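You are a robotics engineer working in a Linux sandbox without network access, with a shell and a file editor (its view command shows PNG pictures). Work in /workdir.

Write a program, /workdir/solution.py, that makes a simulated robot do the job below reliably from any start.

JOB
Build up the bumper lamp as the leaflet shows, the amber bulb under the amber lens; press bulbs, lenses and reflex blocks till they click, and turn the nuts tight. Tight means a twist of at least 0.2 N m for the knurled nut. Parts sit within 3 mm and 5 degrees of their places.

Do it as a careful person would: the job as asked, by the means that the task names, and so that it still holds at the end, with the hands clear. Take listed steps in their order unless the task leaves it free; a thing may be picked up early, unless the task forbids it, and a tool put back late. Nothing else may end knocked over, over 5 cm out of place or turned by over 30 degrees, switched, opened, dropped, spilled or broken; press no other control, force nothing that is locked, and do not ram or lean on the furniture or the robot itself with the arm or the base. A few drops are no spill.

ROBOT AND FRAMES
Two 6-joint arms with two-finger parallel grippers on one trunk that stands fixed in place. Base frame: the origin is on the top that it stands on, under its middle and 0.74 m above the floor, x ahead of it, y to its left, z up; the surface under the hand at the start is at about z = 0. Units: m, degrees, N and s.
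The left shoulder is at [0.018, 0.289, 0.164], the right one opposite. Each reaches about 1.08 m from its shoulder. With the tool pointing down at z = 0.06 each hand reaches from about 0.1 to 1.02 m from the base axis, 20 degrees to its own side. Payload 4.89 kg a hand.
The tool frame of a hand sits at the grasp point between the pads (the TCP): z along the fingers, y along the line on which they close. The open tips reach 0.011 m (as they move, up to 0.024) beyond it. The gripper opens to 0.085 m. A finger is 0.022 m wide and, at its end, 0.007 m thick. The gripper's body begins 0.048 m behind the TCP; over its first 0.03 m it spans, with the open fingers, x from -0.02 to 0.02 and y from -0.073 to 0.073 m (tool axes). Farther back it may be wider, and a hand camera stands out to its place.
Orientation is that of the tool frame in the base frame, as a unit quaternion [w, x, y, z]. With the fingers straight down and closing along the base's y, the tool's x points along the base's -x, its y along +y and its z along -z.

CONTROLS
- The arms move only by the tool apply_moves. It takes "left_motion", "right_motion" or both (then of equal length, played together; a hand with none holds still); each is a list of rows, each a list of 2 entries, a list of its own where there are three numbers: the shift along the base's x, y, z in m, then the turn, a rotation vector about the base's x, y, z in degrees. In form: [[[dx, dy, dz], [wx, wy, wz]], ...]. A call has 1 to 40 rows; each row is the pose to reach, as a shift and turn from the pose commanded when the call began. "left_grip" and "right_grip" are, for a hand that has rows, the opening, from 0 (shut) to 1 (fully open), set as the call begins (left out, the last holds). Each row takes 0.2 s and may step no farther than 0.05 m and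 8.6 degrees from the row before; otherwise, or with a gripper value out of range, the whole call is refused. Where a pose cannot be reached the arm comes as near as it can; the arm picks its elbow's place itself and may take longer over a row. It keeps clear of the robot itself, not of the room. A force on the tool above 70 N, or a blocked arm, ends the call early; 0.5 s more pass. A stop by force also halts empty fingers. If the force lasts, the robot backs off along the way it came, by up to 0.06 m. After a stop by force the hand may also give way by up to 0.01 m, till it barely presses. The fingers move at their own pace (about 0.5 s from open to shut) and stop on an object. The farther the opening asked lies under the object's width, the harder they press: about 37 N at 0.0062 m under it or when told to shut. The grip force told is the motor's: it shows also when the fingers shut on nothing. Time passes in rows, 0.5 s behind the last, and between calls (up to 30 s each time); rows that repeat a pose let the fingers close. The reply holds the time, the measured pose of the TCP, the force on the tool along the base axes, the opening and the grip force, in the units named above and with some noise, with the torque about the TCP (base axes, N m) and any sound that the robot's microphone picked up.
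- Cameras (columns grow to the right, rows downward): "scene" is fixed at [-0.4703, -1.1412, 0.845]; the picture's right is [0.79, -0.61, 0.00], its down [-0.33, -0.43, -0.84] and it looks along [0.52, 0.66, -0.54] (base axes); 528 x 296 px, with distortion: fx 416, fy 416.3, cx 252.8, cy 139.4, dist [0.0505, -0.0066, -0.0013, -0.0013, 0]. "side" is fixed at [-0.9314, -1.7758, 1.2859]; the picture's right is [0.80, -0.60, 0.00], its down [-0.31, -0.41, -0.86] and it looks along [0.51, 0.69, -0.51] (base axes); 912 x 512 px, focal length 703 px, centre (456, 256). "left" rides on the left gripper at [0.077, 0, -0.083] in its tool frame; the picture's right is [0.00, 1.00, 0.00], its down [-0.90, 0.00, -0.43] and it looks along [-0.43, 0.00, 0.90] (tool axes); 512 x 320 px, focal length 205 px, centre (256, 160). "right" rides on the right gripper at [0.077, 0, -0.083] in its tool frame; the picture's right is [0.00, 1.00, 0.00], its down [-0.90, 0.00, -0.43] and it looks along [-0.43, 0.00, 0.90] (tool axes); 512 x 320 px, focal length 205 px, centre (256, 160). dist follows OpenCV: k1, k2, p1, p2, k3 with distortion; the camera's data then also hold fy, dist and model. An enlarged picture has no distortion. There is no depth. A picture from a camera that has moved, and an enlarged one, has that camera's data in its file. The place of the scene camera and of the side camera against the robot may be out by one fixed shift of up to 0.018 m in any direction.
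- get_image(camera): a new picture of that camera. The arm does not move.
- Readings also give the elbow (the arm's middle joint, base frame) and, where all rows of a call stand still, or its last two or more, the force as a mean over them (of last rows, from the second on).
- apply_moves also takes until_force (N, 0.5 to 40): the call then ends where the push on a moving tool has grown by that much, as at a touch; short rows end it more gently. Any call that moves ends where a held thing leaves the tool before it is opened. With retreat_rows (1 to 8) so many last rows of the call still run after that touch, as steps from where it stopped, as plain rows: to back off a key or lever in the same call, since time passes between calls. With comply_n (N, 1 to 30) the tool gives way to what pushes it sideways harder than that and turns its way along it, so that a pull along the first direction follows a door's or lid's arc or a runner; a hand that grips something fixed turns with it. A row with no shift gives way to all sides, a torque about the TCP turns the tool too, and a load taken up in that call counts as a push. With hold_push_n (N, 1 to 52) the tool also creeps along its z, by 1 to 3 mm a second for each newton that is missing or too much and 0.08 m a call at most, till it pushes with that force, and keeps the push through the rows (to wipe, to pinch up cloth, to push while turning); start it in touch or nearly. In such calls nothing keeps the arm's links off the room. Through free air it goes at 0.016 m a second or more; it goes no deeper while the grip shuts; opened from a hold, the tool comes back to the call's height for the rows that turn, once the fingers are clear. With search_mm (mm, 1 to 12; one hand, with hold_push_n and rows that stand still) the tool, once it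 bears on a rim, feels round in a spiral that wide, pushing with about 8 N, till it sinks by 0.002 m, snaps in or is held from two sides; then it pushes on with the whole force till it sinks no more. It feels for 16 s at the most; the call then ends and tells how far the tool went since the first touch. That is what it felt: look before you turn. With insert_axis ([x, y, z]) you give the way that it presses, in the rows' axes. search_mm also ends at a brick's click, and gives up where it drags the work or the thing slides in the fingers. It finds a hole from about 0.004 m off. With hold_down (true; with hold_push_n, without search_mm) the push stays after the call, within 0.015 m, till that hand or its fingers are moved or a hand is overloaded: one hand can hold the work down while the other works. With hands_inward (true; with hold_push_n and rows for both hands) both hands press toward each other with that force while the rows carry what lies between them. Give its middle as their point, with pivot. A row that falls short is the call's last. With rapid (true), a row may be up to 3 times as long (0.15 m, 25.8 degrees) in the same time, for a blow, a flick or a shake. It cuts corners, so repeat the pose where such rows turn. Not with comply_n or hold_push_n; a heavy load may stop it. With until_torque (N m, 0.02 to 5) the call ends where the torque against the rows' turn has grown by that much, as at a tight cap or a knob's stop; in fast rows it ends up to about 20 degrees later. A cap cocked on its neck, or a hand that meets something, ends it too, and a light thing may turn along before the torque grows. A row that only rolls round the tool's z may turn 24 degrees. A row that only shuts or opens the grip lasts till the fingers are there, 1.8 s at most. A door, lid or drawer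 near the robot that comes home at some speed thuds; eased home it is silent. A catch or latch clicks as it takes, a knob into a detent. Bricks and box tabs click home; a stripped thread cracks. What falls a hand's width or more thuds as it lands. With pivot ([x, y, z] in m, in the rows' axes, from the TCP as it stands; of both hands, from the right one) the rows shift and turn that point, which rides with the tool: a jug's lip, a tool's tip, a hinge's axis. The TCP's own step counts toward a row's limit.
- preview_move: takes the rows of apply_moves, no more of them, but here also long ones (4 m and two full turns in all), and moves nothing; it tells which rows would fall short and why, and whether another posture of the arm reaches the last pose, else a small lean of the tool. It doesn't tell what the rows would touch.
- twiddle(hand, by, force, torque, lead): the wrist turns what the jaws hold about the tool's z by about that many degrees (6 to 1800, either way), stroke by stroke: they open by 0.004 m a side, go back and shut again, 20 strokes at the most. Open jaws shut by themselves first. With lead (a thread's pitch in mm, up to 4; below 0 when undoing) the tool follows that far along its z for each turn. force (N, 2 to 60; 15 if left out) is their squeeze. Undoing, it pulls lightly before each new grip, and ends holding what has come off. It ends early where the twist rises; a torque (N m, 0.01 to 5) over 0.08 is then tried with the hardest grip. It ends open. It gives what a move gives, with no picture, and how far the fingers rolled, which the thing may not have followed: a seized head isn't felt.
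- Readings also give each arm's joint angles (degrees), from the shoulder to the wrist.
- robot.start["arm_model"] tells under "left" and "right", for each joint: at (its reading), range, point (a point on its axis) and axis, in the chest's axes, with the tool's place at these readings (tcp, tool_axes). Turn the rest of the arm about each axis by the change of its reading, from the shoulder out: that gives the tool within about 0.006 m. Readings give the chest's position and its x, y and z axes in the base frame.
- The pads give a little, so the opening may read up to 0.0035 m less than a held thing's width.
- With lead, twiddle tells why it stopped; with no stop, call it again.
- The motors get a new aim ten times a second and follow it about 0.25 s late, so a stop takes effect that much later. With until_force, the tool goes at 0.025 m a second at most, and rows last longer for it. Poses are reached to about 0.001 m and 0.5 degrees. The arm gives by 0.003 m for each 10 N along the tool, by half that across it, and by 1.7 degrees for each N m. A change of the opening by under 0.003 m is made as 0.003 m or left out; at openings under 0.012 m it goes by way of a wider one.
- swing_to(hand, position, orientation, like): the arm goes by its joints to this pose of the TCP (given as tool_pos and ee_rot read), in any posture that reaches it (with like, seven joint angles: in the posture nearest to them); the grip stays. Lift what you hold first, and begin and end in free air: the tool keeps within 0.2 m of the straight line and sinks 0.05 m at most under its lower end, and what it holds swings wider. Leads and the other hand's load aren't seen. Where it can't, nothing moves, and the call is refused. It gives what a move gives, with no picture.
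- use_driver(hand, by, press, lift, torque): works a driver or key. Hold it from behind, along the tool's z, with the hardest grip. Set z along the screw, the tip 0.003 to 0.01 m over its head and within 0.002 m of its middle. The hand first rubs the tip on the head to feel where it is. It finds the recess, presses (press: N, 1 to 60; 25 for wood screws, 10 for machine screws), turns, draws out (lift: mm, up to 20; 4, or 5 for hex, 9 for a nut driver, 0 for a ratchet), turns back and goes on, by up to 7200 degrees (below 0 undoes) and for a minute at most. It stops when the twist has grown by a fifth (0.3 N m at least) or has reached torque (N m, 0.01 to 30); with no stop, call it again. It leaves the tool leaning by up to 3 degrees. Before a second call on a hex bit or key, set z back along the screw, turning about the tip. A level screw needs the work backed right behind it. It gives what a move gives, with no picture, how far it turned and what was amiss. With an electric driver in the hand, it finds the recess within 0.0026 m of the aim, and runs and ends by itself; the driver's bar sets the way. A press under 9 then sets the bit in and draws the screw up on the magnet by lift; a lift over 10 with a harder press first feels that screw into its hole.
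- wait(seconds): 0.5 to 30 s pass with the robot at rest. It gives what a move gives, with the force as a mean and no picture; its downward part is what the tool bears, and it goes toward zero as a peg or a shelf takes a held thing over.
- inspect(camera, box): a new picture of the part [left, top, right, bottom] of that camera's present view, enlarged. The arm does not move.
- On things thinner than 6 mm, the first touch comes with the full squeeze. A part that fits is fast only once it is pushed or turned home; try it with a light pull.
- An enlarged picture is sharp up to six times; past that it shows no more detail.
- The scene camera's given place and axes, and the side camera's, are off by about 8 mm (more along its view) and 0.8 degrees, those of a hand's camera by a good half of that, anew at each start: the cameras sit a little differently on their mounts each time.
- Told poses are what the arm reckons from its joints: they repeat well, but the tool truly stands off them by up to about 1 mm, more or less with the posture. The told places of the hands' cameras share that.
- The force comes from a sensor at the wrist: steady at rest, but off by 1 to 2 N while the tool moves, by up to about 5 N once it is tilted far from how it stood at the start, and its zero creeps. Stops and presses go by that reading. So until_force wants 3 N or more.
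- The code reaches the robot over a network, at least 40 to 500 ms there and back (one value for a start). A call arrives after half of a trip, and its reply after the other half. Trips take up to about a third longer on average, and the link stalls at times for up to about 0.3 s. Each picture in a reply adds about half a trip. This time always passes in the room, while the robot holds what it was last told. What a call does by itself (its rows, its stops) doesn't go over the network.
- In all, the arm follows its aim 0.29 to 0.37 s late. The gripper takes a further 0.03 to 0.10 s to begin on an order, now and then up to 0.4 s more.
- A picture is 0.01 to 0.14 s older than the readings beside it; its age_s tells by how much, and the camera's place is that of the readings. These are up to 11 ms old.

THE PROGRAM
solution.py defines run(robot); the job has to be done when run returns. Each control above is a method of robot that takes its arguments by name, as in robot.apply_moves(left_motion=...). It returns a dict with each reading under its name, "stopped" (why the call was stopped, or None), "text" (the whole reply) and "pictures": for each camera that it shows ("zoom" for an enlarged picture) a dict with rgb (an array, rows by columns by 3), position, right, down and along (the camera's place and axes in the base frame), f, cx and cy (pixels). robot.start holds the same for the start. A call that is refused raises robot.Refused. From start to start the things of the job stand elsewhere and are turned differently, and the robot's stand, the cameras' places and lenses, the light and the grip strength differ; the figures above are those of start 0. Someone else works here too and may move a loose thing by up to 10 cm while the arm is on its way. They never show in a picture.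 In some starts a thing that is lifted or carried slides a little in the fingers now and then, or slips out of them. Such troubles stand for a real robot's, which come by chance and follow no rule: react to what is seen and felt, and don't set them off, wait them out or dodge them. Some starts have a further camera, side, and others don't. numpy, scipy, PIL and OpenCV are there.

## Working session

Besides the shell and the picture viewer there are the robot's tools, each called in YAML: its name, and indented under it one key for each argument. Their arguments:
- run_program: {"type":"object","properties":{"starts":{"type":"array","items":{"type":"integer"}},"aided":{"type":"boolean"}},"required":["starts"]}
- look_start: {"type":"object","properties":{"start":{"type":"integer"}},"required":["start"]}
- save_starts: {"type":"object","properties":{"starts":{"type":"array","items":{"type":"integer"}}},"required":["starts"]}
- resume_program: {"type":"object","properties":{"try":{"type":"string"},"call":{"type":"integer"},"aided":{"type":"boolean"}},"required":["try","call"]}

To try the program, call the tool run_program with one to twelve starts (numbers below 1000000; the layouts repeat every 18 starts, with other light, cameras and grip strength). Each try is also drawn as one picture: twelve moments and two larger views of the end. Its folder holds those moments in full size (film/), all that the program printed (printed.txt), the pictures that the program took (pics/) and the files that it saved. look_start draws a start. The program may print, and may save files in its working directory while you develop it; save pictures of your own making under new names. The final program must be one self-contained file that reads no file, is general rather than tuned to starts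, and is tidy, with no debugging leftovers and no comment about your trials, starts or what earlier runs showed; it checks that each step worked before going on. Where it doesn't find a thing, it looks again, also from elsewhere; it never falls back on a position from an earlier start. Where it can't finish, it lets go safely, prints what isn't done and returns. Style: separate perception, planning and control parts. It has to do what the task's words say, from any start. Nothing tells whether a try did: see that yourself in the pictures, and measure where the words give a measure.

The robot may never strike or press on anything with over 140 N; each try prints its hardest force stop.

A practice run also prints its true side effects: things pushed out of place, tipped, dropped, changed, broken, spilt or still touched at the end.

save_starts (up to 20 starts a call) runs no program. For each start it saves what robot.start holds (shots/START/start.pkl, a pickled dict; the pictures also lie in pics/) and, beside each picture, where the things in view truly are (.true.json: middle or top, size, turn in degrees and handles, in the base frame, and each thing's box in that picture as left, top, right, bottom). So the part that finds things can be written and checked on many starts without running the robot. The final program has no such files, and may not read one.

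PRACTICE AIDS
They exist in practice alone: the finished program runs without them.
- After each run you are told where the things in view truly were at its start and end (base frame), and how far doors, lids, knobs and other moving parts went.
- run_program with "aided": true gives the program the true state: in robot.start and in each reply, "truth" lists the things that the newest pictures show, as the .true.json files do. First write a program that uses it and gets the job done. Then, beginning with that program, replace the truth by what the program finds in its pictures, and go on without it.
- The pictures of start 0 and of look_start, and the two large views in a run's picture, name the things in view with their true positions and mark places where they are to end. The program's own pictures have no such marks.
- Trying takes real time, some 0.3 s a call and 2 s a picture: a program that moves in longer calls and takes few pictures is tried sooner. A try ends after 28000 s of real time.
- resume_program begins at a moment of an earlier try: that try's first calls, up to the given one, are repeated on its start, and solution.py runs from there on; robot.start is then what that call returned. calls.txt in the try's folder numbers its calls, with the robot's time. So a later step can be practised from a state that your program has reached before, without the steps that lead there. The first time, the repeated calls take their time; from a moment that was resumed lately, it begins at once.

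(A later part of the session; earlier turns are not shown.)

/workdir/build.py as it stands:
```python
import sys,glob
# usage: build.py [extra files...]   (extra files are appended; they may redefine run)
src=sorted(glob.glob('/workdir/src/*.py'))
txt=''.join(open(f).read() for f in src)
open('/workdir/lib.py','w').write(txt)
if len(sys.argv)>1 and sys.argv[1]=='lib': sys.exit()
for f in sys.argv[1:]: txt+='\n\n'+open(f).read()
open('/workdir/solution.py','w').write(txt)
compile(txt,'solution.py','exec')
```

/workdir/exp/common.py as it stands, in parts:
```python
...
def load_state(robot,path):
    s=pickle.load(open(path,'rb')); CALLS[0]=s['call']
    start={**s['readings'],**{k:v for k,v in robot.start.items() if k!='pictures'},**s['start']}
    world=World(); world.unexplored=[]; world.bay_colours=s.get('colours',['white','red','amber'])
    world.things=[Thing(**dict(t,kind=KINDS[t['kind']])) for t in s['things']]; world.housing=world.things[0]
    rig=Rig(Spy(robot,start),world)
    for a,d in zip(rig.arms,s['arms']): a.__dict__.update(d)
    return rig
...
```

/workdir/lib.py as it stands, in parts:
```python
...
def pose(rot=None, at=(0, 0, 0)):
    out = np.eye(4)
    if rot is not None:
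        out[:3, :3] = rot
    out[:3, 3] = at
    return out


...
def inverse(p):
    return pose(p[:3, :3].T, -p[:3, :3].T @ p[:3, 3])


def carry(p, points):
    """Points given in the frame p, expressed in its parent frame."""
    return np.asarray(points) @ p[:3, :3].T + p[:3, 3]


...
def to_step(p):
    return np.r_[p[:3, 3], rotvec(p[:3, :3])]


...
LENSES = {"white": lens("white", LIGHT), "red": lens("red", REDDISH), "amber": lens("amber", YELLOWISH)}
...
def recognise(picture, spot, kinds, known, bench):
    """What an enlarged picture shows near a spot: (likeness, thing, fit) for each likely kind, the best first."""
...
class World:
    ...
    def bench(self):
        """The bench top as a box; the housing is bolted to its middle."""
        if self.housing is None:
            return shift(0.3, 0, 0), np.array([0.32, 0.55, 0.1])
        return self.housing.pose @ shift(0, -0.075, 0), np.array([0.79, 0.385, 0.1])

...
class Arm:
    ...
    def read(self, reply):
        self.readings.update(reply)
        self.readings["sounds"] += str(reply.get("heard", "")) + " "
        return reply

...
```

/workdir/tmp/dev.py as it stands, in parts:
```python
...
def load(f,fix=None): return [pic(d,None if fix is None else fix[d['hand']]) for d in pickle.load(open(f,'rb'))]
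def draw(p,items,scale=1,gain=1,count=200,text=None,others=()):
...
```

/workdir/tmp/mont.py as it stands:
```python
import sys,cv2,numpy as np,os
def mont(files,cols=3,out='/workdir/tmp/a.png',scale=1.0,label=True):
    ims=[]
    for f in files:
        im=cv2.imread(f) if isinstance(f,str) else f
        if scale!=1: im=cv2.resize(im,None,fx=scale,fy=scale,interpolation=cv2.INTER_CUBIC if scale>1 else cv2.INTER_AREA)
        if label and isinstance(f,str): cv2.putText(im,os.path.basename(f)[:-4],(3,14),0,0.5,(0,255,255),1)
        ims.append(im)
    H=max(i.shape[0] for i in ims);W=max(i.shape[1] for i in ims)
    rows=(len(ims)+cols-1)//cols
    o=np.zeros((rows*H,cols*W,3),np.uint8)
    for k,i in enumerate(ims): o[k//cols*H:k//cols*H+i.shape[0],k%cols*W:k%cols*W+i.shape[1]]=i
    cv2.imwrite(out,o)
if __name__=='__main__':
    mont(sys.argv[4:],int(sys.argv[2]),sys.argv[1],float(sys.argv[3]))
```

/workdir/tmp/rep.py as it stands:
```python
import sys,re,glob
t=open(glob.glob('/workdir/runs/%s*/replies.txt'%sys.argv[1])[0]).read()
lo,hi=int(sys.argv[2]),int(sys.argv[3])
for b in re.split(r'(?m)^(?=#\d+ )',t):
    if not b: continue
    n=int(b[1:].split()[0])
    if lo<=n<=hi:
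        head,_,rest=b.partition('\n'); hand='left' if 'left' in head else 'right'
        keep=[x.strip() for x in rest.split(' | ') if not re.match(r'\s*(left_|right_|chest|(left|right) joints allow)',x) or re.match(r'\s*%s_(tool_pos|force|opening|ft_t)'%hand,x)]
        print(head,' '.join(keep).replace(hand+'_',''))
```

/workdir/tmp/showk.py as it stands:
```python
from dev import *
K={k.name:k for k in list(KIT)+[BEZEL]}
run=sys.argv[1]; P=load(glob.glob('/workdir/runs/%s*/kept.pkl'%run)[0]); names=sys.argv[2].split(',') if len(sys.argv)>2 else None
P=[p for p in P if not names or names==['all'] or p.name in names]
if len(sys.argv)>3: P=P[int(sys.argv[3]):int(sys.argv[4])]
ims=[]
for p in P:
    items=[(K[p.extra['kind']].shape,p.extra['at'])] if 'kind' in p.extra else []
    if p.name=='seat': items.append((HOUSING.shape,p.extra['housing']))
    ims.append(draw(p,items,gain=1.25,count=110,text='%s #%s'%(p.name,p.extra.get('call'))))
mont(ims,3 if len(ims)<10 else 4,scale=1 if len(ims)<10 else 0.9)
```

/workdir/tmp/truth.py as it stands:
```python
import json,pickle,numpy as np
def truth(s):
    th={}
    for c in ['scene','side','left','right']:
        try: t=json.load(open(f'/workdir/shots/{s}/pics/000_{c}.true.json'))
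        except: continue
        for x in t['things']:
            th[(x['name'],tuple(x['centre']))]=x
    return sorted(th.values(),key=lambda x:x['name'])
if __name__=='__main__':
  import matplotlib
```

```bash
cd /workdir; cut -c1-200 runs/020_start3/log.txt | tail -90
```

```text
 211 #112 TROUBLE the left arm was stopped: stopped in row 10 (left hand): the held thing left the tool; the commanded pose is now the measured one
 212 #114 TROUBLE the reflector slipped out of the fingers
 217 #117 spot [0.444 0.552 0.012] ((0.73 reflector 1))
 217 #117 leg reflector left True 0.4095 [0.0 0.0 21.7 0.0 180.0 0.0] [249.8 250.4 34.2 0.1 0.1 90.1]
 220 #119 refit reflector 0.7387 1 [0.1 -0.5 0.7 -0.0 0.3 0.1]
 223 #121 down False [0.6 0.1 0.2 0.1 -0.1 -0.0]
 223 #122 shut 0.0348 0.035
 228 #125 in hand 0.7107 0.8792 [0.6 0.7 0.1 0.0 -0.0 0.0]
 230 #127 entry [-0.6 -0.0 17.0 0.1 -0.2 -0.2]
 234 #128 pushed [0.3 -0.3 1.2 0.0 -0.1 -0.1] [0.7 0.4 0.3]
 234 #128 inserted False [0.3 -0.3 1.2 0.0 -0.1 -0.1]
 236 #131 seated 0.7224 0.9167 [0.4 -0.4 1.5 -0.0 -0.4 0.1]
 236 #131 STATE None
 236 #131 ===== reflector 64
 237 #131 leg reflector left False 10.55 [0.0 0.0 21.7 0.0 180.0 0.0] [480.0 -140.0 10.2 0.0 0.0 159.2]
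 240 #133 refit reflector 0.7645 1 [-0.0 -0.4 0.5 0.1 0.2 0.1]
 242 #135 down False [-0.2 -0.3 0.1 0.2 0.1 0.4]
 243 #136 shut 0.0348 0.035
 259 #140 in hand 0.7983 0.8792 [0.1 -0.1 2.6 0.0 -0.0 -0.1]
 264 #143 set down True [0.1 0.3 0.9 0.3 -0.0 0.1]
 266 #145 leg reflector right True 1.27 [0.0 0.0 21.7 0.0 180.0 0.0] [249.6 314.4 34.2 0.1 0.1 90.1]
 284 #151 refit reflector 0.8208 1 [0.4 0.1 0.7 0.1 0.2 0.3]
 286 #153 down False [-0.2 -0.1 0.1 0.4 -0.2 0.2]
 287 #154 shut 0.0348 0.035
 293 #156 TROUBLE the right arm was stopped: stopped in row 15 (right hand): the held thing left the tool; the commanded pose is now the measured one
 294 #158 TROUBLE the reflector slipped out of the fingers
 329 #182 spot [1.11e-16 -0.208 0.012] ((0.74 white lens 0.59) (0.39 reflector 0.71) (0.18 clear bulb 0.9))
 335 #184 spot [0.03589 -0.1904 0.02193] ((0.81 white lens 1) (0.39 reflector 0.73) (0.19 clear bulb 0.92))
 338 #186 spot [0.648 -0.136 0.012] ()
 349 #189 spot [0.664 0.804 0.012] ((0.44 white lens 0.52) (0.26 clear bulb 0.88) (0.26 reflector 1))
 354 #191 spot [0.672 0.852 0.012] ((0.29 clear bulb 0.93) (0.24 reflector 0.83))
 389 #211 spot [0.004 -0.208 0.012] ((0.67 white lens 0.62) (0.36 reflector 0.68) (0.17 clear bulb 0.92))
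 394 #213 spot [0.03558 -0.1907 0.02167] ((0.84 white lens 1) (0.42 reflector 0.74) (0.19 clear bulb 0.92))
 398 #215 spot [0.648 -0.136 0.012] ()
 408 #218 spot [0.664 0.808 0.012] ((0.43 white lens 0.55) (0.26 clear bulb 0.86) (0.25 reflector 0.89))
 444 #241 spot [1.11e-16 -0.208 0.012] ((0.73 white lens 0.58) (0.34 reflector 0.63) (0.19 clear bulb 0.87))
 450 #243 spot [0.03589 -0.1906 0.02192] ((0.76 white lens 1) (0.4 reflector 0.74) (0.21 clear bulb 0.93))
 454 #245 spot [0.648 -0.136 0.012] ()
 456 #247 spot [0.628 -0.14 0.012] ()
 466 #250 spot [0.664 0.804 0.012] ((0.46 white lens 0.55) (0.21 clear bulb 0.88) (0.2 reflector 0.85))
 475 #253 spot [0.668 -0.396 0.012] ()
 485 #256 spot [0.676 0.848 0.012] ((0.29 white lens 0.89) (0.28 clear bulb 0.93) (0.28 reflector 1))
 520 #276 spot [0.008 -0.204 0.012] ((0.62 white lens 0.63) (0.35 reflector 0.78) (0.19 clear bulb 0.92))
 526 #278 spot [0.0393 -0.1902 0.02168] ((0.74 white lens 1) (0.34 reflector 0.74) (0.18 clear bulb 0.91))
 529 #280 spot [0.648 -0.136 0.012] ()
 531 #282 spot [0.628 -0.14 0.012] ()
 541 #285 spot [0.664 0.808 0.012] ((0.43 white lens 0.52) (0.27 reflector 1) (0.25 clear bulb 0.88))
 549 #288 spot [0.668 -0.396 0.012] ()
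 550 #288 TROUBLE no reflector was found
 582 #312 spot [0.004 -0.204 0.012] ((0.67 white lens 0.62) (0.36 reflector 0.68) (0.14 clear bulb 0.94))
 587 #314 spot [0.0355 -0.1909 0.02158] ((0.81 white lens 1) (0.43 reflector 1) (0.18 clear bulb 0.91))
 590 #316 spot [0.668 -0.136 0.012] ()
 592 #318 spot [0.624 -0.14 0.012] ()
 602 #321 spot [0.664 0.804 0.012] ((0.45 white lens 0.54) (0.27 reflector 1) (0.24 clear bulb 0.88))
 608 #323 spot [0.668 0.844 0.012] ((0.33 white lens 1) (0.31 reflector 0.84) (0.24 clear bulb 0.93))
 640 #343 spot [0.008 -0.204 0.012] ((0.64 white lens 0.6) (0.34 reflector 0.78) (0.13 clear bulb 0.93))
 645 #345 spot [0.04113 -0.1899 0.02176] ((0.71 white lens 1) (0.47 reflector 1) (0.2 clear bulb 0.93))
 648 #347 spot [0.668 -0.136 0.012] ()
 650 #349 spot [0.624 -0.14 0.012] ()
 660 #352 spot [0.664 0.808 0.012] ((0.48 white lens 0.52) (0.28 reflector 1) (0.24 clear bulb 0.88))
 661 #352 TROUBLE no reflector was found
 690 #375 spot [1.11e-16 -0.208 0.012] ((0.74 white lens 0.59) (0.37 reflector 0.65) (0.18 clear bulb 0.97))
 695 #377 spot [0.03595 -0.1906 0.02197] ((0.82 white lens 1) (0.42 reflector 1) (0.21 clear bulb 0.92))
 698 #379 spot [0.66 -0.136 0.012] ()
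 708 #382 spot [0.664 0.804 0.012] ((0.43 white lens 0.49) (0.25 reflector 1) (0.21 clear bulb 0.86))
 716 #385 spot [0.668 -0.396 0.012] ()
 724 #388 spot [0.676 0.856 0.012] ((0.31 clear bulb 0.71) (0.31 reflector 0.97))
 758 #408 spot [0.008 -0.204 0.012] ((0.61 white lens 0.61) (0.35 reflector 0.78) (0.16 clear bulb 0.94))
 765 #410 spot [0.04117 -0.1898 0.02156] ((0.73 white lens 1) (0.38 reflector 0.74) (0.22 clear bulb 0.92))
 769 #412 spot [0.66 -0.136 0.012] ()
 779 #415 spot [0.664 0.808 0.012] ((0.49 white lens 0.53) (0.27 reflector 1) (0.26 clear bulb 0.88))
 784 #417 spot [0.324 0.328 0.012] ((0.43 reflector 0.6))
 786 #417 leg reflector left False 15.52 [0.0 13.4 15.9 104.1 104.1 -37.9] [480.0 -140.0 10.2 0.0 0.0 30.0]
 789 #419 refit reflector 0.2367 0.6958 [-4.6 4.1 0.0 -0.0 -0.0 -2.7]
 789 #419 TROUBLE the reflector is not where it was
 819 #442 spot [0.004 -0.208 0.012] ((0.68 white lens 0.62) (0.36 reflector 0.68) (0.16 clear bulb 0.94))
 825 #444 spot [0.0358 -0.1907 0.02179] ((0.74 white lens 1) (0.42 reflector 0.74) (0.21 clear bulb 0.9))
 830 #446 spot [0.632 -0.136 0.012] ()
 831 #448 spot [0.656 -0.136 0.012] ()
 842 #451 spot [0.664 0.804 0.012] ((0.48 white lens 0.56) (0.26 reflector 1) (0.23 clear bulb 0.87))
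 846 #453 spot [0.68 0.856 0.012] ((0.37 reflector 0.76) (0.33 clear bulb 0.72))
 884 #473 spot [0.004 -0.208 0.012] ((0.64 white lens 0.62) (0.24 reflector 0.73) (0.21 clear bulb 0.95))
 889 #475 spot [0.03586 -0.1902 0.02181] ((0.79 white lens 1) (0.36 reflector 0.73) (0.18 clear bulb 0.92))
 893 #477 spot [0.632 -0.136 0.012] ()
 894 #479 spot [0.656 -0.136 0.012] ()
 904 #482 spot [0.664 0.808 0.012] ((0.42 white lens 0.55) (0.25 clear bulb 0.88) (0.25 reflector 1))
 907 #484 spot [0.68 0.856 0.012] ((0.55 reflector 0.7) (0.28 clear bulb 0.74))
 913 #484 TROUBLE no way was found to bring the reflector to its seat
 918 #484 TROUBLE no way was found to bring the reflector to its seat
 918 #484 GAVE UP the reflector could not be fitted
```

View /workdir/runs/020_start3/film.png

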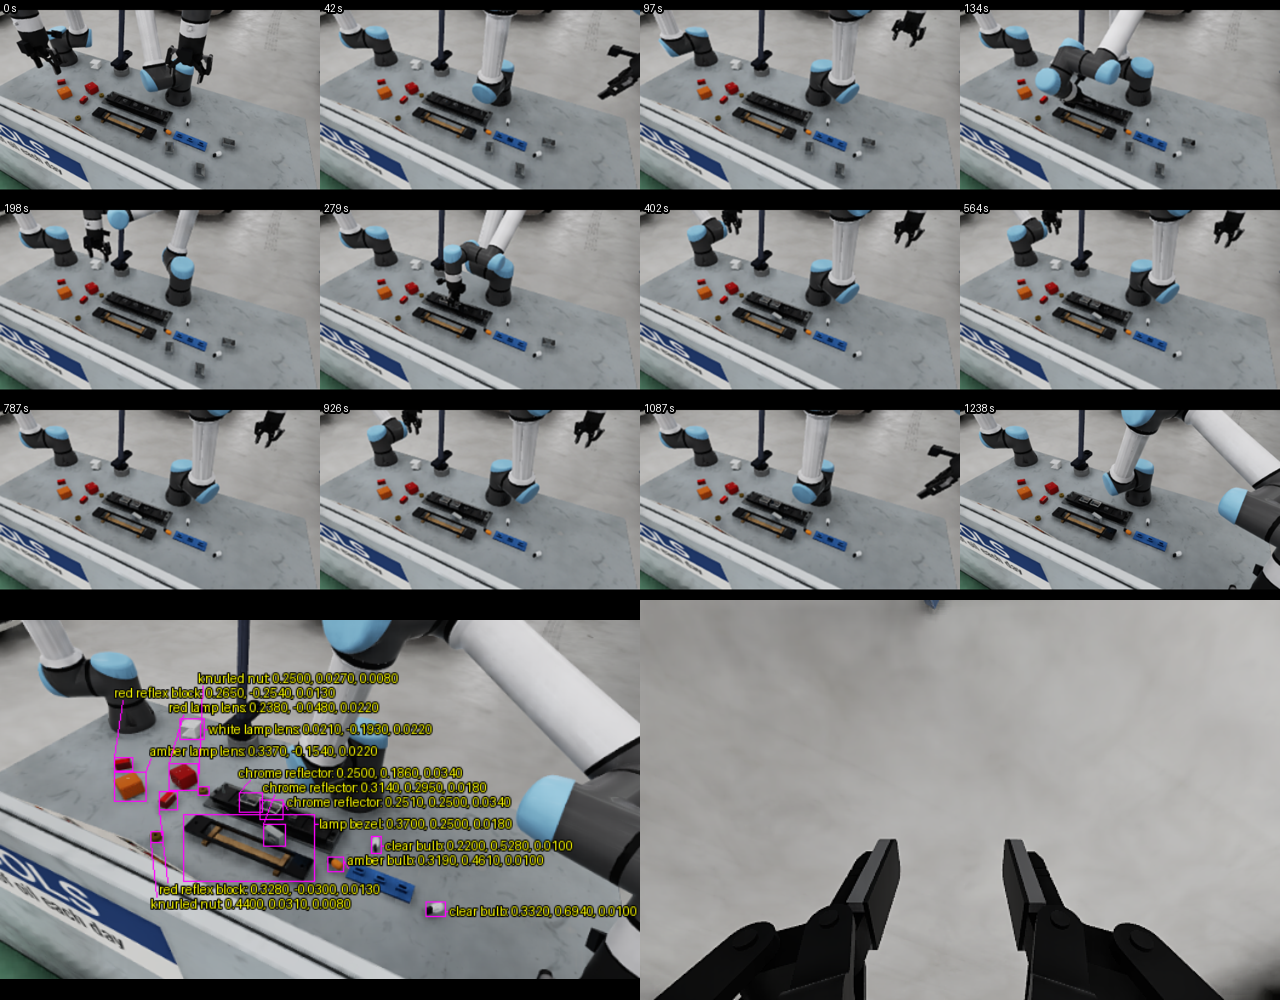

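```bash
cd /workdir; python3 build.py lib; cat > tmp/st.py <<'EOF'
from dev import *
import os
os.chdir('/workdir/tmp')
src=open('/workdir/exp/common.py').read()
exec(src,lib.__dict__)
from lib import *
class R:
    Refused=Exception
    start={}
def state(run,call=None):
    d=glob.glob('/workdir/runs/%s*'%run)[0]
    fs=sorted(glob.glob(d+'/state_*.pkl'),key=lambda f:int(f.split('_')[-1][:-4]))
    f=fs[-1] if call is None else d+'/state_%d.pkl'%call
    return lib.load_state(R(),f)
EOF
cat > tmp/t1.py <<'EOF'
from st import *
for run in ('020_start1','020_start2','020_start3'):
    rig=state(run); w=rig.world
    print(run)
    for t in w.things: print('  ',t.kind.name,t.fitted,t.top_known,to_step(t.pose)*U, t.pose[2,:3])
EOF
cd tmp; python3 t1.py; head -30 ../runs/020_start3/log.txt | cut -c1-200
```

```text
020_start1
   housing False False [250.36 150.13   0.01   0.09   0.15  89.94] [-0.  0.  1.]
   leaflet False False [588.44  76.36   2.96   0.18  -0.02 -87.47] [-0.  0.  1.]
   bezel False False [415.64 -31.34  10.92  10.13   9.04  80.62] [-0.    0.22  0.98]
   parts box False False [ 647.59 -370.93   -0.83    0.03    0.04   94.16] [-0.  0.  1.]
   bulb stand False False [315.74 470.04   0.38  -0.01   0.02  89.99] [-0.  0.  1.]
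   bezel rest False False [371.39 149.92  -1.59  -0.24   0.23  89.99] [-0.01 -0.    1.  ]
   amber lens False False [ 281.39 -326.44   22.48   89.     17.24   16.95] [-0.  1. -0.]
   red lens False False [ 87.36 119.03  24.16  88.65   5.24   7.28] [0.02 1.   0.02]
   reflector True False [249.54  85.27  34.13   0.08   0.14  89.91] [-0.  0.  1.]
   reflector True False [250.52 214.16  34.26   0.09   0.15  89.94] [-0.  0.  1.]
   reflex block False False [ 183.46 -120.79   13.01   -0.02   -0.03   48.78] [ 0. -0.  1.]
   reflex block False False [ 297.05 -106.78   12.49    0.07   -0.22   63.73] [ 0. -0.  1.]
   nut False False [  91.96 -214.37    7.93    0.13    0.04    0.51] [-0.  0.  1.]
   nut False False [192.27 -59.29   8.06  -0.06   0.06   0.52] [-0. -0.  1.]
   white lens False False [681.95 701.78  30.02 -64.78  72.06  64.76] [-1. -0. -0.]
   amber bulb True False [250.56 214.17  48.96   0.09   0.15  89.94] [-0.  0.  1.]
   reflector True False [250.45 150.16  34.31   0.09   0.15  89.94] [-0.  0.  1.]
   clear bulb True False [250.42  86.17  49.06   0.09   0.15  89.94] [-0.  0.  1.]
   clear bulb True False [250.49 150.17  49.01   0.09   0.15  89.94] [-0.  0.  1.]
020_start2
   housing False False [249.27 250.85   0.45   0.1    0.1   90.21] [0. 0. 1.]
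   leaflet False False [595.81 299.82   2.04   0.32   0.06 -90.83] [-0.  0.  1.]
   bezel False False [399.85 207.89  17.5   -2.13  -1.36  76.22] [-0.   -0.04  1.  ]
   parts box False False [ 648.3  -271.33   -0.78    0.03    0.03   94.17] [-0.  0.  1.]
   bulb stand False False [313.73 571.46   0.84   0.01  -0.03  90.18] [ 0. -0.  1.]
   bezel rest False False [399.58 207.73  -0.16  -0.06   0.06  76.19] [-0. -0.  1.]
   red lens False False [ 412.24 -137.1    22.9    66.12   74.4    73.86] [-0.    1.   -0.01]
   amber lens False False [ 199.75 -168.48   25.22   88.72    6.03    9.67] [0.04 1.   0.02]
   nut False False [319.66 -50.14   7.96   0.04   0.06   1.21] [-0.  0.  1.]
   reflector True False [249.35 250.85  34.75   0.1    0.1   90.21] [0. 0. 1.]
   clear bulb True False [249.38 250.85  49.45   0.1    0.1   90.21] [0. 0. 1.]
   reflex block False False [96.42 50.26 12.25 -0.8   1.87 64.63] [-0.03  0.01  1.  ]
   reflector True False [251.19 313.37  34.79   0.12   0.09  89.89] [0. 0. 1.]
   white lens False False [ 704.99  822.71   30.01 -117.51   18.81  117.48] [-1.  0. -0.]
   reflector True False [249.59 186.85  34.75   0.1    0.1   90.21] [0. 0. 1.]
   amber bulb True False [249.15 314.85  49.45   0.1    0.1   90.21] [0. 0. 1.]
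   nut False False [ 256.81 -297.74    8.1    -0.01    0.13    0.24] [-0. -0.  1.]
   clear bulb True False [249.62 186.85  49.45   0.1    0.1   90.21] [0. 0. 1.]
020_start3
   housing False False [249.72 250.41  -0.06   0.06   0.13  90.15] [-0.  0.  1.]
   leaflet False False [594.33 179.25   0.25   0.1   -0.09 -95.88] [-0.  0.  1.]
   bezel False False [370.54 250.31  17.37  -1.99  -2.41  90.11] [ 0.   -0.05  1.  ]
   parts box False False [ 648.37 -270.31   -1.23    0.03    0.07   94.29] [-0.  0.  1.]
   bulb stand False False [314.53 570.94  -0.42   0.01   0.02  90.18] [-0.  0.  1.]
   bezel rest False False [370.68 249.22  -0.2    0.    -0.01  90.16] [ 0. -0.  1.]
   amber bulb False False [318.99 461.37   9.81 -68.4  -80.81 -93.71] [0.93 0.37 0.  ]
   amber lens False False [ 337.08 -153.87   22.23   23.78  114.71  114.33] [ 0.  1. -0.]
   red lens False False [237.99 -48.68  22.22  76.76  55.83  55.79] [-0.  1.  0.]
   reflex block False False [ 265.48 -254.5    13.02    0.02   -0.13   46.18] [ 0. -0.  1.]
   reflex block False False [328.24 -29.95  12.55   0.1   -0.24  94.52] [ 0. -0.  1.]
   reflector False False [252.92 727.83  10.42  -0.09  -0.09  99.25] [-0. -0.  1.]
   clear bulb False False [ 219.02  528.3    10.27 -121.87  -34.1   126.61] [-0.96 -0.28  0.  ]
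   white lens False False [712.23 821.21  26.77  -0.01   0.05 164.43] [-0.  0.  1.]
   reflector True False [249.95 186.44  34.3   -0.13   0.06 -89.85] [ 0. -0.  1.]
   clear bulb False False [ 331.02  694.82    9.91 -102.5    22.92   93.57] [-0.96 -0.27  0.01]
   nut False False [250.94  27.11   7.73  -0.02   0.05  -0.72] [-0. -0.  1.]
   nut False False [440.2   31.06   7.68  -0.03   0.04  -1.27] [-0. -0.  1.]
   reflector True False [249.79 250.44  34.24   0.06   0.13  90.15] [-0.  0.  1.]
  62 #39 calibration right [4.3 0.1 11.5 0.4 -0.3 -0.1] [250.4 249.6 0.5 0.1 0.1 90.2] 6
  62 #39 (white red amber)
  86 #53 calibration left [0.7 -2.4 -0.1 -0.5 0.3 -0.5] [249.7 250.4 -0.1 0.1 0.1 90.1] 5
  86 #53 (white red amber)
  90 #53 leaflet (0.87 [594.3 179.3 0.3 0.1 -0.1 -95.9])
  92 #53 bezel (0.85 [370.5 250.3 17.4 -2.0 -2.4 90.1])
  94 #53 parts box (0.61 [648.4 -270.3 -1.2 0.0 0.1 94.3])
  95 #53 bulb stand (0.59 [314.5 570.9 -0.4 0.0 0.0 90.2])
  97 #53 bezel rest (0.68 [370.7 249.2 -0.2 0.0 -0.0 90.2])
 104 #54 spot [0.32 0.468 0.012] ((0.59 amber bulb 0.92) (0.1 reflector 0.75))
 109 #56 spot [0.318 0.462 0.009927] ((0.64 amber bulb 0.95) (0.1 reflector 0.79))
 115 #58 spot [0.336 -0.156 0.012] ((0.89 amber lens 1) (0.12 amber bulb 0.92))
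 117 #59 spot [0.236 -0.048 0.012] ((0.95 red lens 1) (0.36 reflex block 1))
 121 #60 spot [0.268 -0.256 0.012] ((0.72 reflex block 1) (0.18 red lens 1) (0.04 reflector 0.68))
 124 #61 spot [0.328 -0.032 0.012] ((0.89 reflex block 1) (0.23 red lens 0.8) (0.04 reflector 1))
 130 #63 spot [0.004 -0.208 0.012] ((0.66 white lens 0.61) (0.31 reflector 0.66) (0.14 clear bulb 0.95))
 135 #65 spot [0.0357 -0.1906 0.02189] ((0.82 white lens 1) (0.34 reflector 1) (0.16 clear bulb 0.91))
 138 #67 spot [0.66 -0.136 0.012] ()
 140 #69 spot [0.632 -0.14 0.012] ()
 147 #71 spot [0.252 0.732 0.012] ((0.67 reflector 1))
 149 #72 spot [0.212 0.528 0.012] ((0.85 clear bulb 0.93) (0.12 reflector 0.9))
 155 #74 spot [0.664 0.804 0.012] ((0.43 white lens 0.49) (0.26 clear bulb 0.88) (0.25 reflector 1))
 158 #76 spot [0.432 0.648 0.012] ((0.65 reflector 1))
 160 #77 spot [0.396 0.508 0.012] ((0.52 reflector 1))
 162 #79 spot [0.3957 0.5038 0.0105] ((0.72 reflector 1))
 164 #80 spot [0.328 0.7 0.012] ((0.93 clear bulb 0.94) (0.12 reflector 1))
 168 #82 spot [0.252 0.028 0.012] ((0.86 nut 1) (0.07 reflector 1))
 171 #84 spot [0.44 0.032 0.012] ((0.89 nut 1) (0 reflector 0.7))
 171 #84 STATE None
 171 #84 ===== reflector -64
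```

```bash
cd /workdir/tmp; python3 rep.py 020_start3 108 114 | cut -c1-420; python3 rep.py 020_start3 154 158 | cut -c1-420; sed -n 30,50p ../runs/020_start3/log.txt | cut -c1-170
cat > t2.py <<'EOF'
from dev import *
P=load('/workdir/runs/020_start3/kept.pkl')
sel=[p for p in P if p.extra['call'] in (63,65,74,67,417,419) or p.name=='wide']
ims=[draw(p,[],gain=1.2,text='%s #%s'%(p.name,p.extra['call'])) for p in sel[:12]]
mont(ims,3)
EOF
python3 t2.py
```

```text
#108 apply_moves {'left_motion': 1} time_s: 242.2 tool_pos: [0.4354, 0.6465, 0.0677] force: [0.6, 0.5, 0.3] ft_torque: [-0.06, 0.11, 0.04] opening: 0.0474
#109 apply_moves {'left_motion': 7, 'until_force': 6} time_s: 244.5 tool_pos: [0.4352, 0.6474, 0.0337] force: [0.7, 0.0, 0.0] ft_torque: [0.0, 0.11, 0.04] opening: 0.0474
#110 apply_moves {'left_motion': 1, 'left_grip': 0.33529411764705885} time_s: 245.7 tool_pos: [0.4351, 0.6475, 0.0336] force: [1.0, 0.3, -0.3] ft_torque: [-0.04, 0.17, 0.05] opening: 0.0348
#111 apply_moves {'left_motion': 2} time_s: 247.0 tool_pos: [0.435, 0.6473, 0.0833] force: [0.7, 0.4, -0.1] ft_torque: [-0.04, 0.1, 0.01] opening: 0.0348
#112 apply_moves {'left_motion': 21} time_s: 249.7 tool_pos: [0.4385, 0.5206, 0.0972] force: [0.8, 0.4, -0.2] ft_torque: [-0.04, 0.13, 0.04] opening: 0.0285 stopped in row 10 (left hand): the held thing left the tool; the commanded pose is now the measured one
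#113 apply_moves {'left_motion': 1, 'left_grip': 0.5529411764705882} time_s: 251.1 tool_pos: [0.4386, 0.5206, 0.0972] force: [0.6, 0.5, -0.5] ft_torque: [-0.06, 0.1, 0.04] opening: 0.0474
#114 apply_moves {'left_motion': 2} time_s: 252.4 tool_pos: [0.4382, 0.5203, 0.1474] force: [0.9, 0.5, -0.8] ft_torque: [-0.06, 0.13, 0.02] opening: 0.0474
#154 apply_moves {'right_motion': 1, 'right_grip': 0.33529411764705885} time_s: 346.1 tool_pos: [0.4802, -0.14, 0.0329] force: [0.4, 0.4, 1.3] ft_torque: [0.0, 0.05, 0.0] opening: 0.0348
#155 apply_moves {'right_motion': 2} time_s: 347.4 tool_pos: [0.4803, -0.1397, 0.0829] force: [0.1, 0.5, 0.0] ft_torque: [-0.05, 0.04, -0.02] opening: 0.0348
#156 apply_moves {'right_motion': 15} time_s: 351.1 tool_pos: [0.25, 0.3137, 0.0867] force: [0.1, 0.1, 0.5] ft_torque: [0.02, 0.06, 0.0] opening: 0.0281 stopped in row 15 (right hand): the held thing left the tool; the commanded pose is now the measured one
#157 apply_moves {'right_motion': 1, 'right_grip': 0.5529411764705882} time_s: 352.6 tool_pos: [0.2499, 0.3137, 0.0866] force: [0.5, -0.4, 0.9] ft_torque: [0.08, 0.09, -0.01] opening: 0.0474
#158 apply_moves {'right_motion': 2} time_s: 353.9 tool_pos: [0.2501, 0.3137, 0.137] force: [0.1, -0.5, 0.6] ft_torque: [0.07, 0.04, -0.02] opening: 0.0474
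 171 #84 ===== reflector -64
 171 #84 leg reflector left True 0.3356 [0.0 0.0 21.7 180.0 0.0 0.0] [250.0 186.4 34.3 -0.1 0.1 -89.9]
 176 #87 refit reflector 0.7519 1 [0.1 0.1 0.2 -0.0 0.3 0.0]
 178 #89 down False [0.2 0.5 -0.4 -0.2 0.3 -0.0]
 179 #90 shut 0.0348 0.035
 185 #93 in hand 0.5004 0.8792 [3.4 0.4 1.6 0.1 0.0 -0.1]
 187 #95 entry [-0.0 0.1 17.9 -0.0 -0.4 0.1]
 189 #96 pushed [0.1 -0.0 17.9 -0.0 -0.3 0.1] [1.3 0.1 0.8]
 190 #97 pushed [0.1 -0.0 17.9 -0.0 -0.3 0.1] [1.2 0.5 0.4]
 190 #97 inserted False [0.1 -0.0 17.9 -0.0 -0.3 0.1]
 192 #99 in hand 0.7547 0.8792 [-2.3 0.1 3.1 0.0 0.0 -0.0]
 194 #101 entry [0.2 0.2 17.0 0.2 0.3 0.0]
 198 #102 pushed [0.1 -0.8 0.9 0.4 -0.2 0.1] [1.1 0.4 0.5]
 198 #102 inserted False [0.1 -0.8 0.9 0.4 -0.2 0.1]
 201 #105 seated 0.7399 0.9167 [-0.1 -0.3 1.6 0.1 -0.5 0.2]
 201 #105 STATE None
 201 #105 ===== reflector 0
 201 #105 leg reflector left True 0.4533 [0.0 0.0 21.7 180.0 0.0 0.0] [249.8 250.4 34.2 0.1 0.1 90.1]
 204 #107 refit reflector 0.7284 1 [0.6 0.3 0.8 0.0 0.3 -0.1]
 206 #109 down False [0.3 0.2 0.7 -0.2 -0.1 -0.1]
 207 #110 shut 0.0348 0.035
```

View /workdir/tmp/a.png

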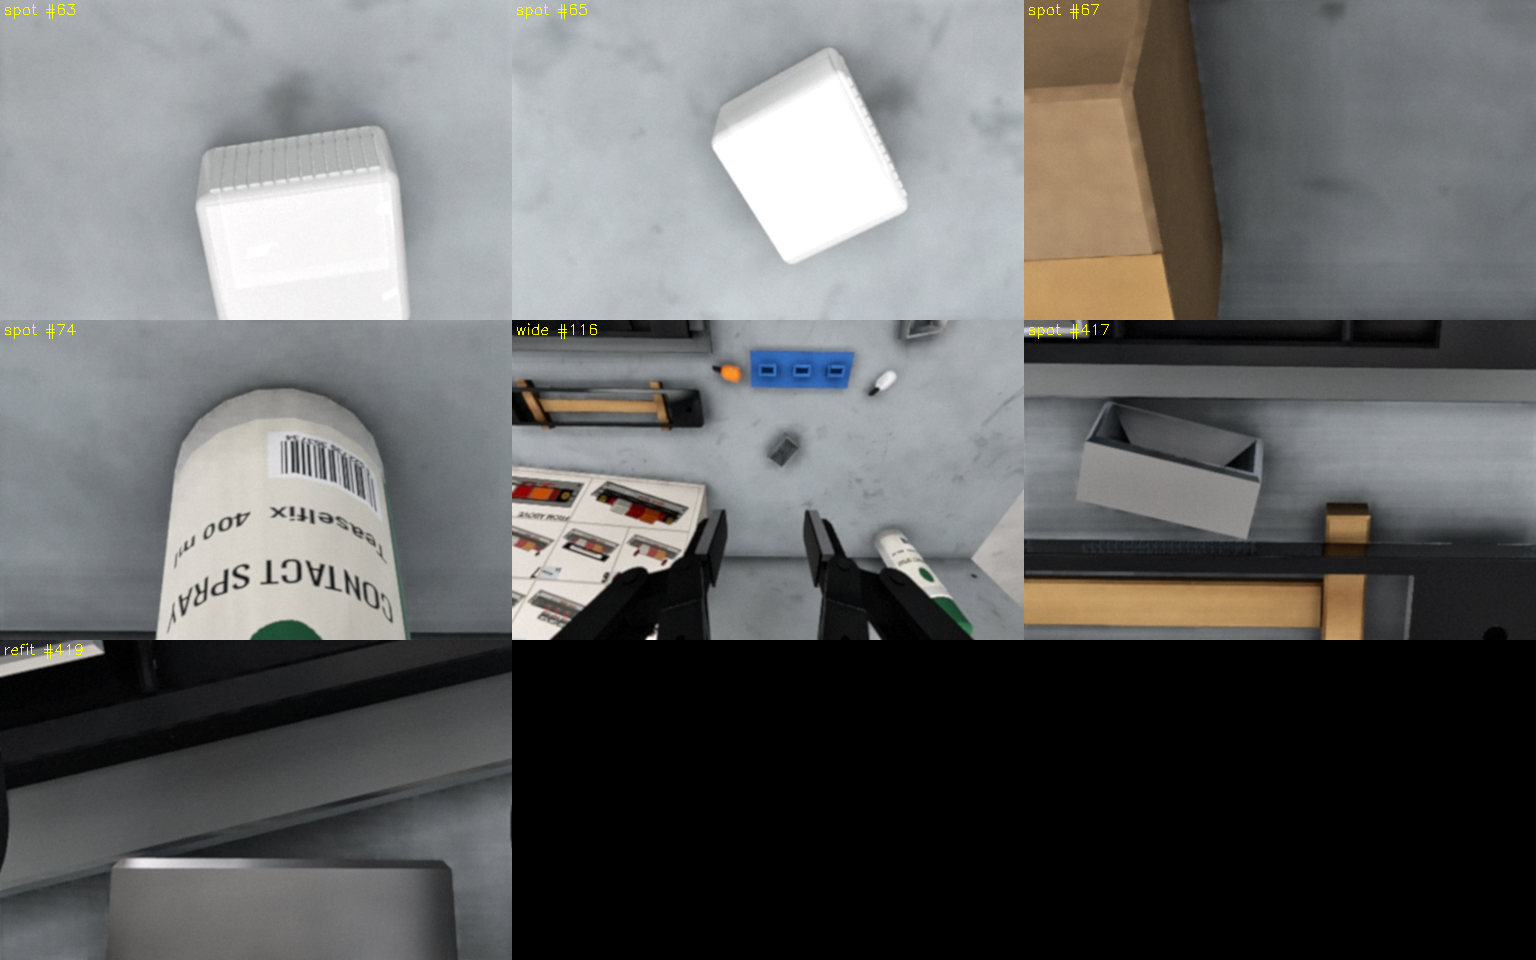

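```bash
cd /workdir/tmp; cat > t3.py <<'EOF'
from st import *
P=load('/workdir/runs/020_start3/kept.pkl')
p=[p for p in P if p.extra['call']==65][0]
tr=p.extra['truth']
print([ (t['name'],t['centre']) for t in (tr['things'] if isinstance(tr,dict) else tr) if 'white' in t['name']], p.hand, p.eye)
rig=state('020_start3',84); w=rig.world
ims=[]
for c in (63,65):
    p=[p for p in P if p.extra['call']==c][0]
    f=recognise(p,p.extra['spot'],[LENSES['white']],[w.housing],w.bench())
    print(f[0][0],to_step(f[0][1].pose)*U,p.hand,p.eye)
    ims.append(draw(p,[(LENSES['white'].shape,f[0][1].pose)]))
mont(ims,2)
rig=state('020_start0'); w=rig.world
for t in w.things:
    if not t.fitted: print(t.kind.name,to_step(t.pose)*U)
EOF
python3 t3.py; python3 -c "
from truth import truth
for t in truth(3): print(t['name'],t['centre'],t.get('size'))
"
```

```text
[('white lamp lens', [0.021, -0.193, 0.022])] left [ 0.   -0.28  0.25]
0.6610061737524773 [  35.7  -190.59   21.89   64.52   76.25   76.21] left [-0.12 -0.21  0.31]
0.8151918865291664 [  21.64 -192.64   22.94   64.49   76.63   75.96] left [ 0.   -0.28  0.25]
housing [ 249.57 -150.52   -0.2    -0.05    0.14   89.86]
leaflet [ 609.62 -152.98    0.39    0.12   -0.05  -87.17]
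parts box [ 647.62 -671.29   -0.21   -0.06    0.06   93.95]
bulb stand [315.55 170.3    0.64   0.02  -0.01  89.95]
bezel rest [ 371.11 -151.05   -1.24    0.16   -0.2    89.87]
nut [ 262.64 -555.92    8.14   -0.04    0.02   -0.68]
amber bulb [0.319, 0.461, 0.01] [0.02, 0.02, 0.042]
amber lamp lens [0.337, -0.154, 0.022] [0.06, 0.043, 0.054]
bulb stand [0.315, 0.57, 0.008] [0.149, 0.048, 0.016]
chrome reflector [0.435, 0.647, 0.01] [0.052, 0.035, 0.02]
chrome reflector [0.254, 0.727, 0.01] [0.052, 0.035, 0.02]
chrome reflector [0.397, 0.502, 0.01] [0.052, 0.035, 0.02]
clear bulb [0.22, 0.528, 0.01] [0.02, 0.02, 0.042]
clear bulb [0.332, 0.694, 0.01] [0.02, 0.02, 0.042]
knurled nut [0.44, 0.031, 0.008] [0.026, 0.025, 0.015]
knurled nut [0.25, 0.027, 0.008] [0.026, 0.025, 0.015]
lamp bezel [0.37, 0.25, 0.018] [0.336, 0.058, 0.012]
leaflet [0.592, 0.18, 0.133] [0.42, 0.193, 0.265]
red lamp lens [0.238, -0.048, 0.022] [0.06, 0.043, 0.054]
red reflex block [0.265, -0.254, 0.013] [0.022, 0.043, 0.026]
red reflex block [0.328, -0.03, 0.013] [0.022, 0.043, 0.026]
white lamp lens [0.021, -0.193, 0.022] [0.06, 0.043, 0.054]
```

View /workdir/tmp/a.png

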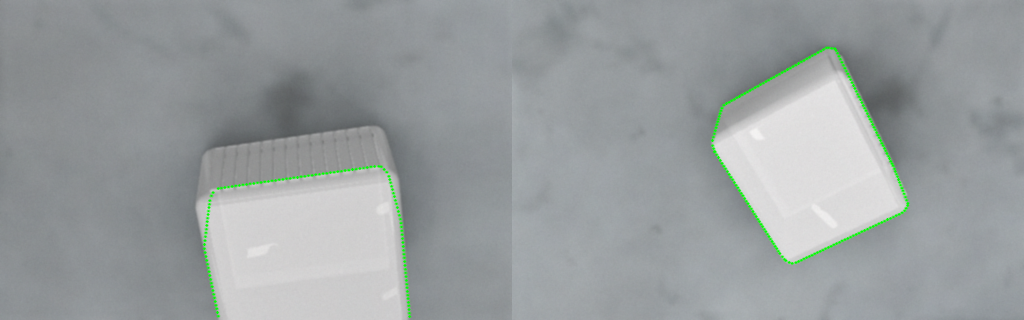

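```bash
cd /workdir/tmp; cat > t4.py <<'EOF'
from dev import *
W=pickle.load(open('worlds.pkl','rb'))
ex=[]
for s,(h,T) in W.items():
    for t in T:
        c=np.array(t['centre']); l=carry(inverse(h),c)
        if any(k in t['name'] for k in('bulb','lens','nut','block','reflector')) and 'stand' not in t['name']:
            ex.append(np.r_[l,c])
            z={'bulb':.010,'lens':.022,'nut':.008,'block':.013,'reflector':.010}[t['name'].split()[-1]]
            if abs(c[2]-z)>0.0005: print(s,t['name'],c,t.get('tilt'))
        if 'lamp bezel' in t['name']: print(s,'bezel',c,t.get('tilt'),t.get('yaw'))
ex=np.array(ex); print(ex.min(0),ex.max(0)); print(W[0][1][0])
print({t['name'] for h,T in W.values() for t in T})
EOF
python3 t4.py; python3 showk.py 020_start0 held 0 16; grep "in hand" ../runs/020_start0/log.txt | cut -c1-100
```

```text
2 bezel [0.4  0.21 0.02] 0 -104.0
10 bezel [ 0.43 -0.17  0.01] 13 -94.0
11 bezel [ 0.34 -0.11  0.02] 0 -88.0
15 bezel [ 0.35 -0.21  0.02] 0 -90.0
16 bezel [0.36 0.01 0.02] 0 75.0
16 clear bulb [0.33 0.3  0.01] 101
31 bezel [ 0.39 -0.04  0.01] 10 -86.0
4 bezel [0.36 0.2  0.02] 9 100.0
50 bezel [ 0.32 -0.11  0.02] 2 94.0
6 bezel [0.37 0.1  0.02] 2 -80.0
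7 bezel [ 0.42 -0.09  0.01] 11 92.0
7 clear bulb [0.38 0.23 0.01] 100
8 bezel [ 0.31 -0.07  0.02] 0 -91.0
9 bezel [ 0.35 -0.25  0.02] 0 -89.0
[-0.55 -0.31  0.01  0.01 -0.76  0.01] [0.51 0.24 0.02 0.56 0.73 0.02]
 204 #92 in hand 0.8794 0.8792 [-0.1 0.6 0.1 0.0 0.0 0.0]
 241 #109 in hand 0.7804 0.875 [0.5 0.3 -0.8 -0.0 -0.0 0.1]
 274 #125 in hand 0.7436 0.875 [-0.3 0.8 -0.9 0.0 -0.0 0.1]
 298 #139 in hand 0.6085 0.575 [0.4 0.5 2.1 -0.2 -0.0 -0.1]
 337 #160 in hand 0.6283 0.5583 [-1.3 0.1 -0.0 0.2 -0.0 0.2]
 369 #179 in hand 0.7277 0.5708 [1.2 0.2 -1.2 0.8 0.0 0.7]
 410 #197 in hand 0.6815 0.5583 [-0.6 0.2 -1.8 -0.4 -0.0 -0.4]
 461 #221 in hand 0.6975 0.7875 [-1.7 0.9 1.1 -0.1 0.0 0.1]
 501 #239 in hand 0.3835 0.7917 [-0.3 0.1 -0.1 -0.0 0.0 0.0]
 525 #253 in hand 0.7946 0.7417 [0.4 0.5 -0.9 -0.1 -0.0 -0.2]
 563 #276 in hand 0.9135 0.8 [1.0 0.4 -0.9 -0.1 -0.0 0.1]
 587 #290 in hand 0.872 0.7667 [-0.9 -0.5 0.7 -0.0 0.0 0.1]
 607 #303 in hand 0.7092 0.7417 [0.8 0.4 -0.3 -0.2 -0.0 0.1]
 647 #326 in hand 0.8065 0.7708 [-0.6 -0.3 0.8 0.1 0.0 -0.2]
 665 #339 in hand 0.6285 0.7458 [0.3 0.8 0.6 -0.0 -0.0 -0.0]
 709 #366 in hand 0.9277 0.6 [0.9 -0.5 -1.0 -0.1 0.0 0.2]
 741 #387 in hand 0.9805 0.7083 [0.4 0.3 1.0 0.0 -0.0 0.0]
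 762 #401 in hand 0.8905 0.6125 [-0.2 0.3 -0.3 0.0 -0.0 0.0]
 792 #422 in hand 0.9262 0.45 [-0.2 -0.6 -0.4 0.0 -0.0 -0.1]
 830 #440 in hand 0.8357 0.5917 [-0.3 -0.4 -0.4 0.0 -0.0 -0.0]
 838 #446 in hand 0.7846 0.5875 [0.1 -0.2 -0.2 -0.0 -0.0 0.0]Traceback (most recent call last):
  File "/workdir/tmp/t4.py", line 12, in <module>
    ex=np.array(ex); print(ex.min(0),ex.max(0)); print(W[0][1][0])
                                                       ~^^^
KeyError: 0
```

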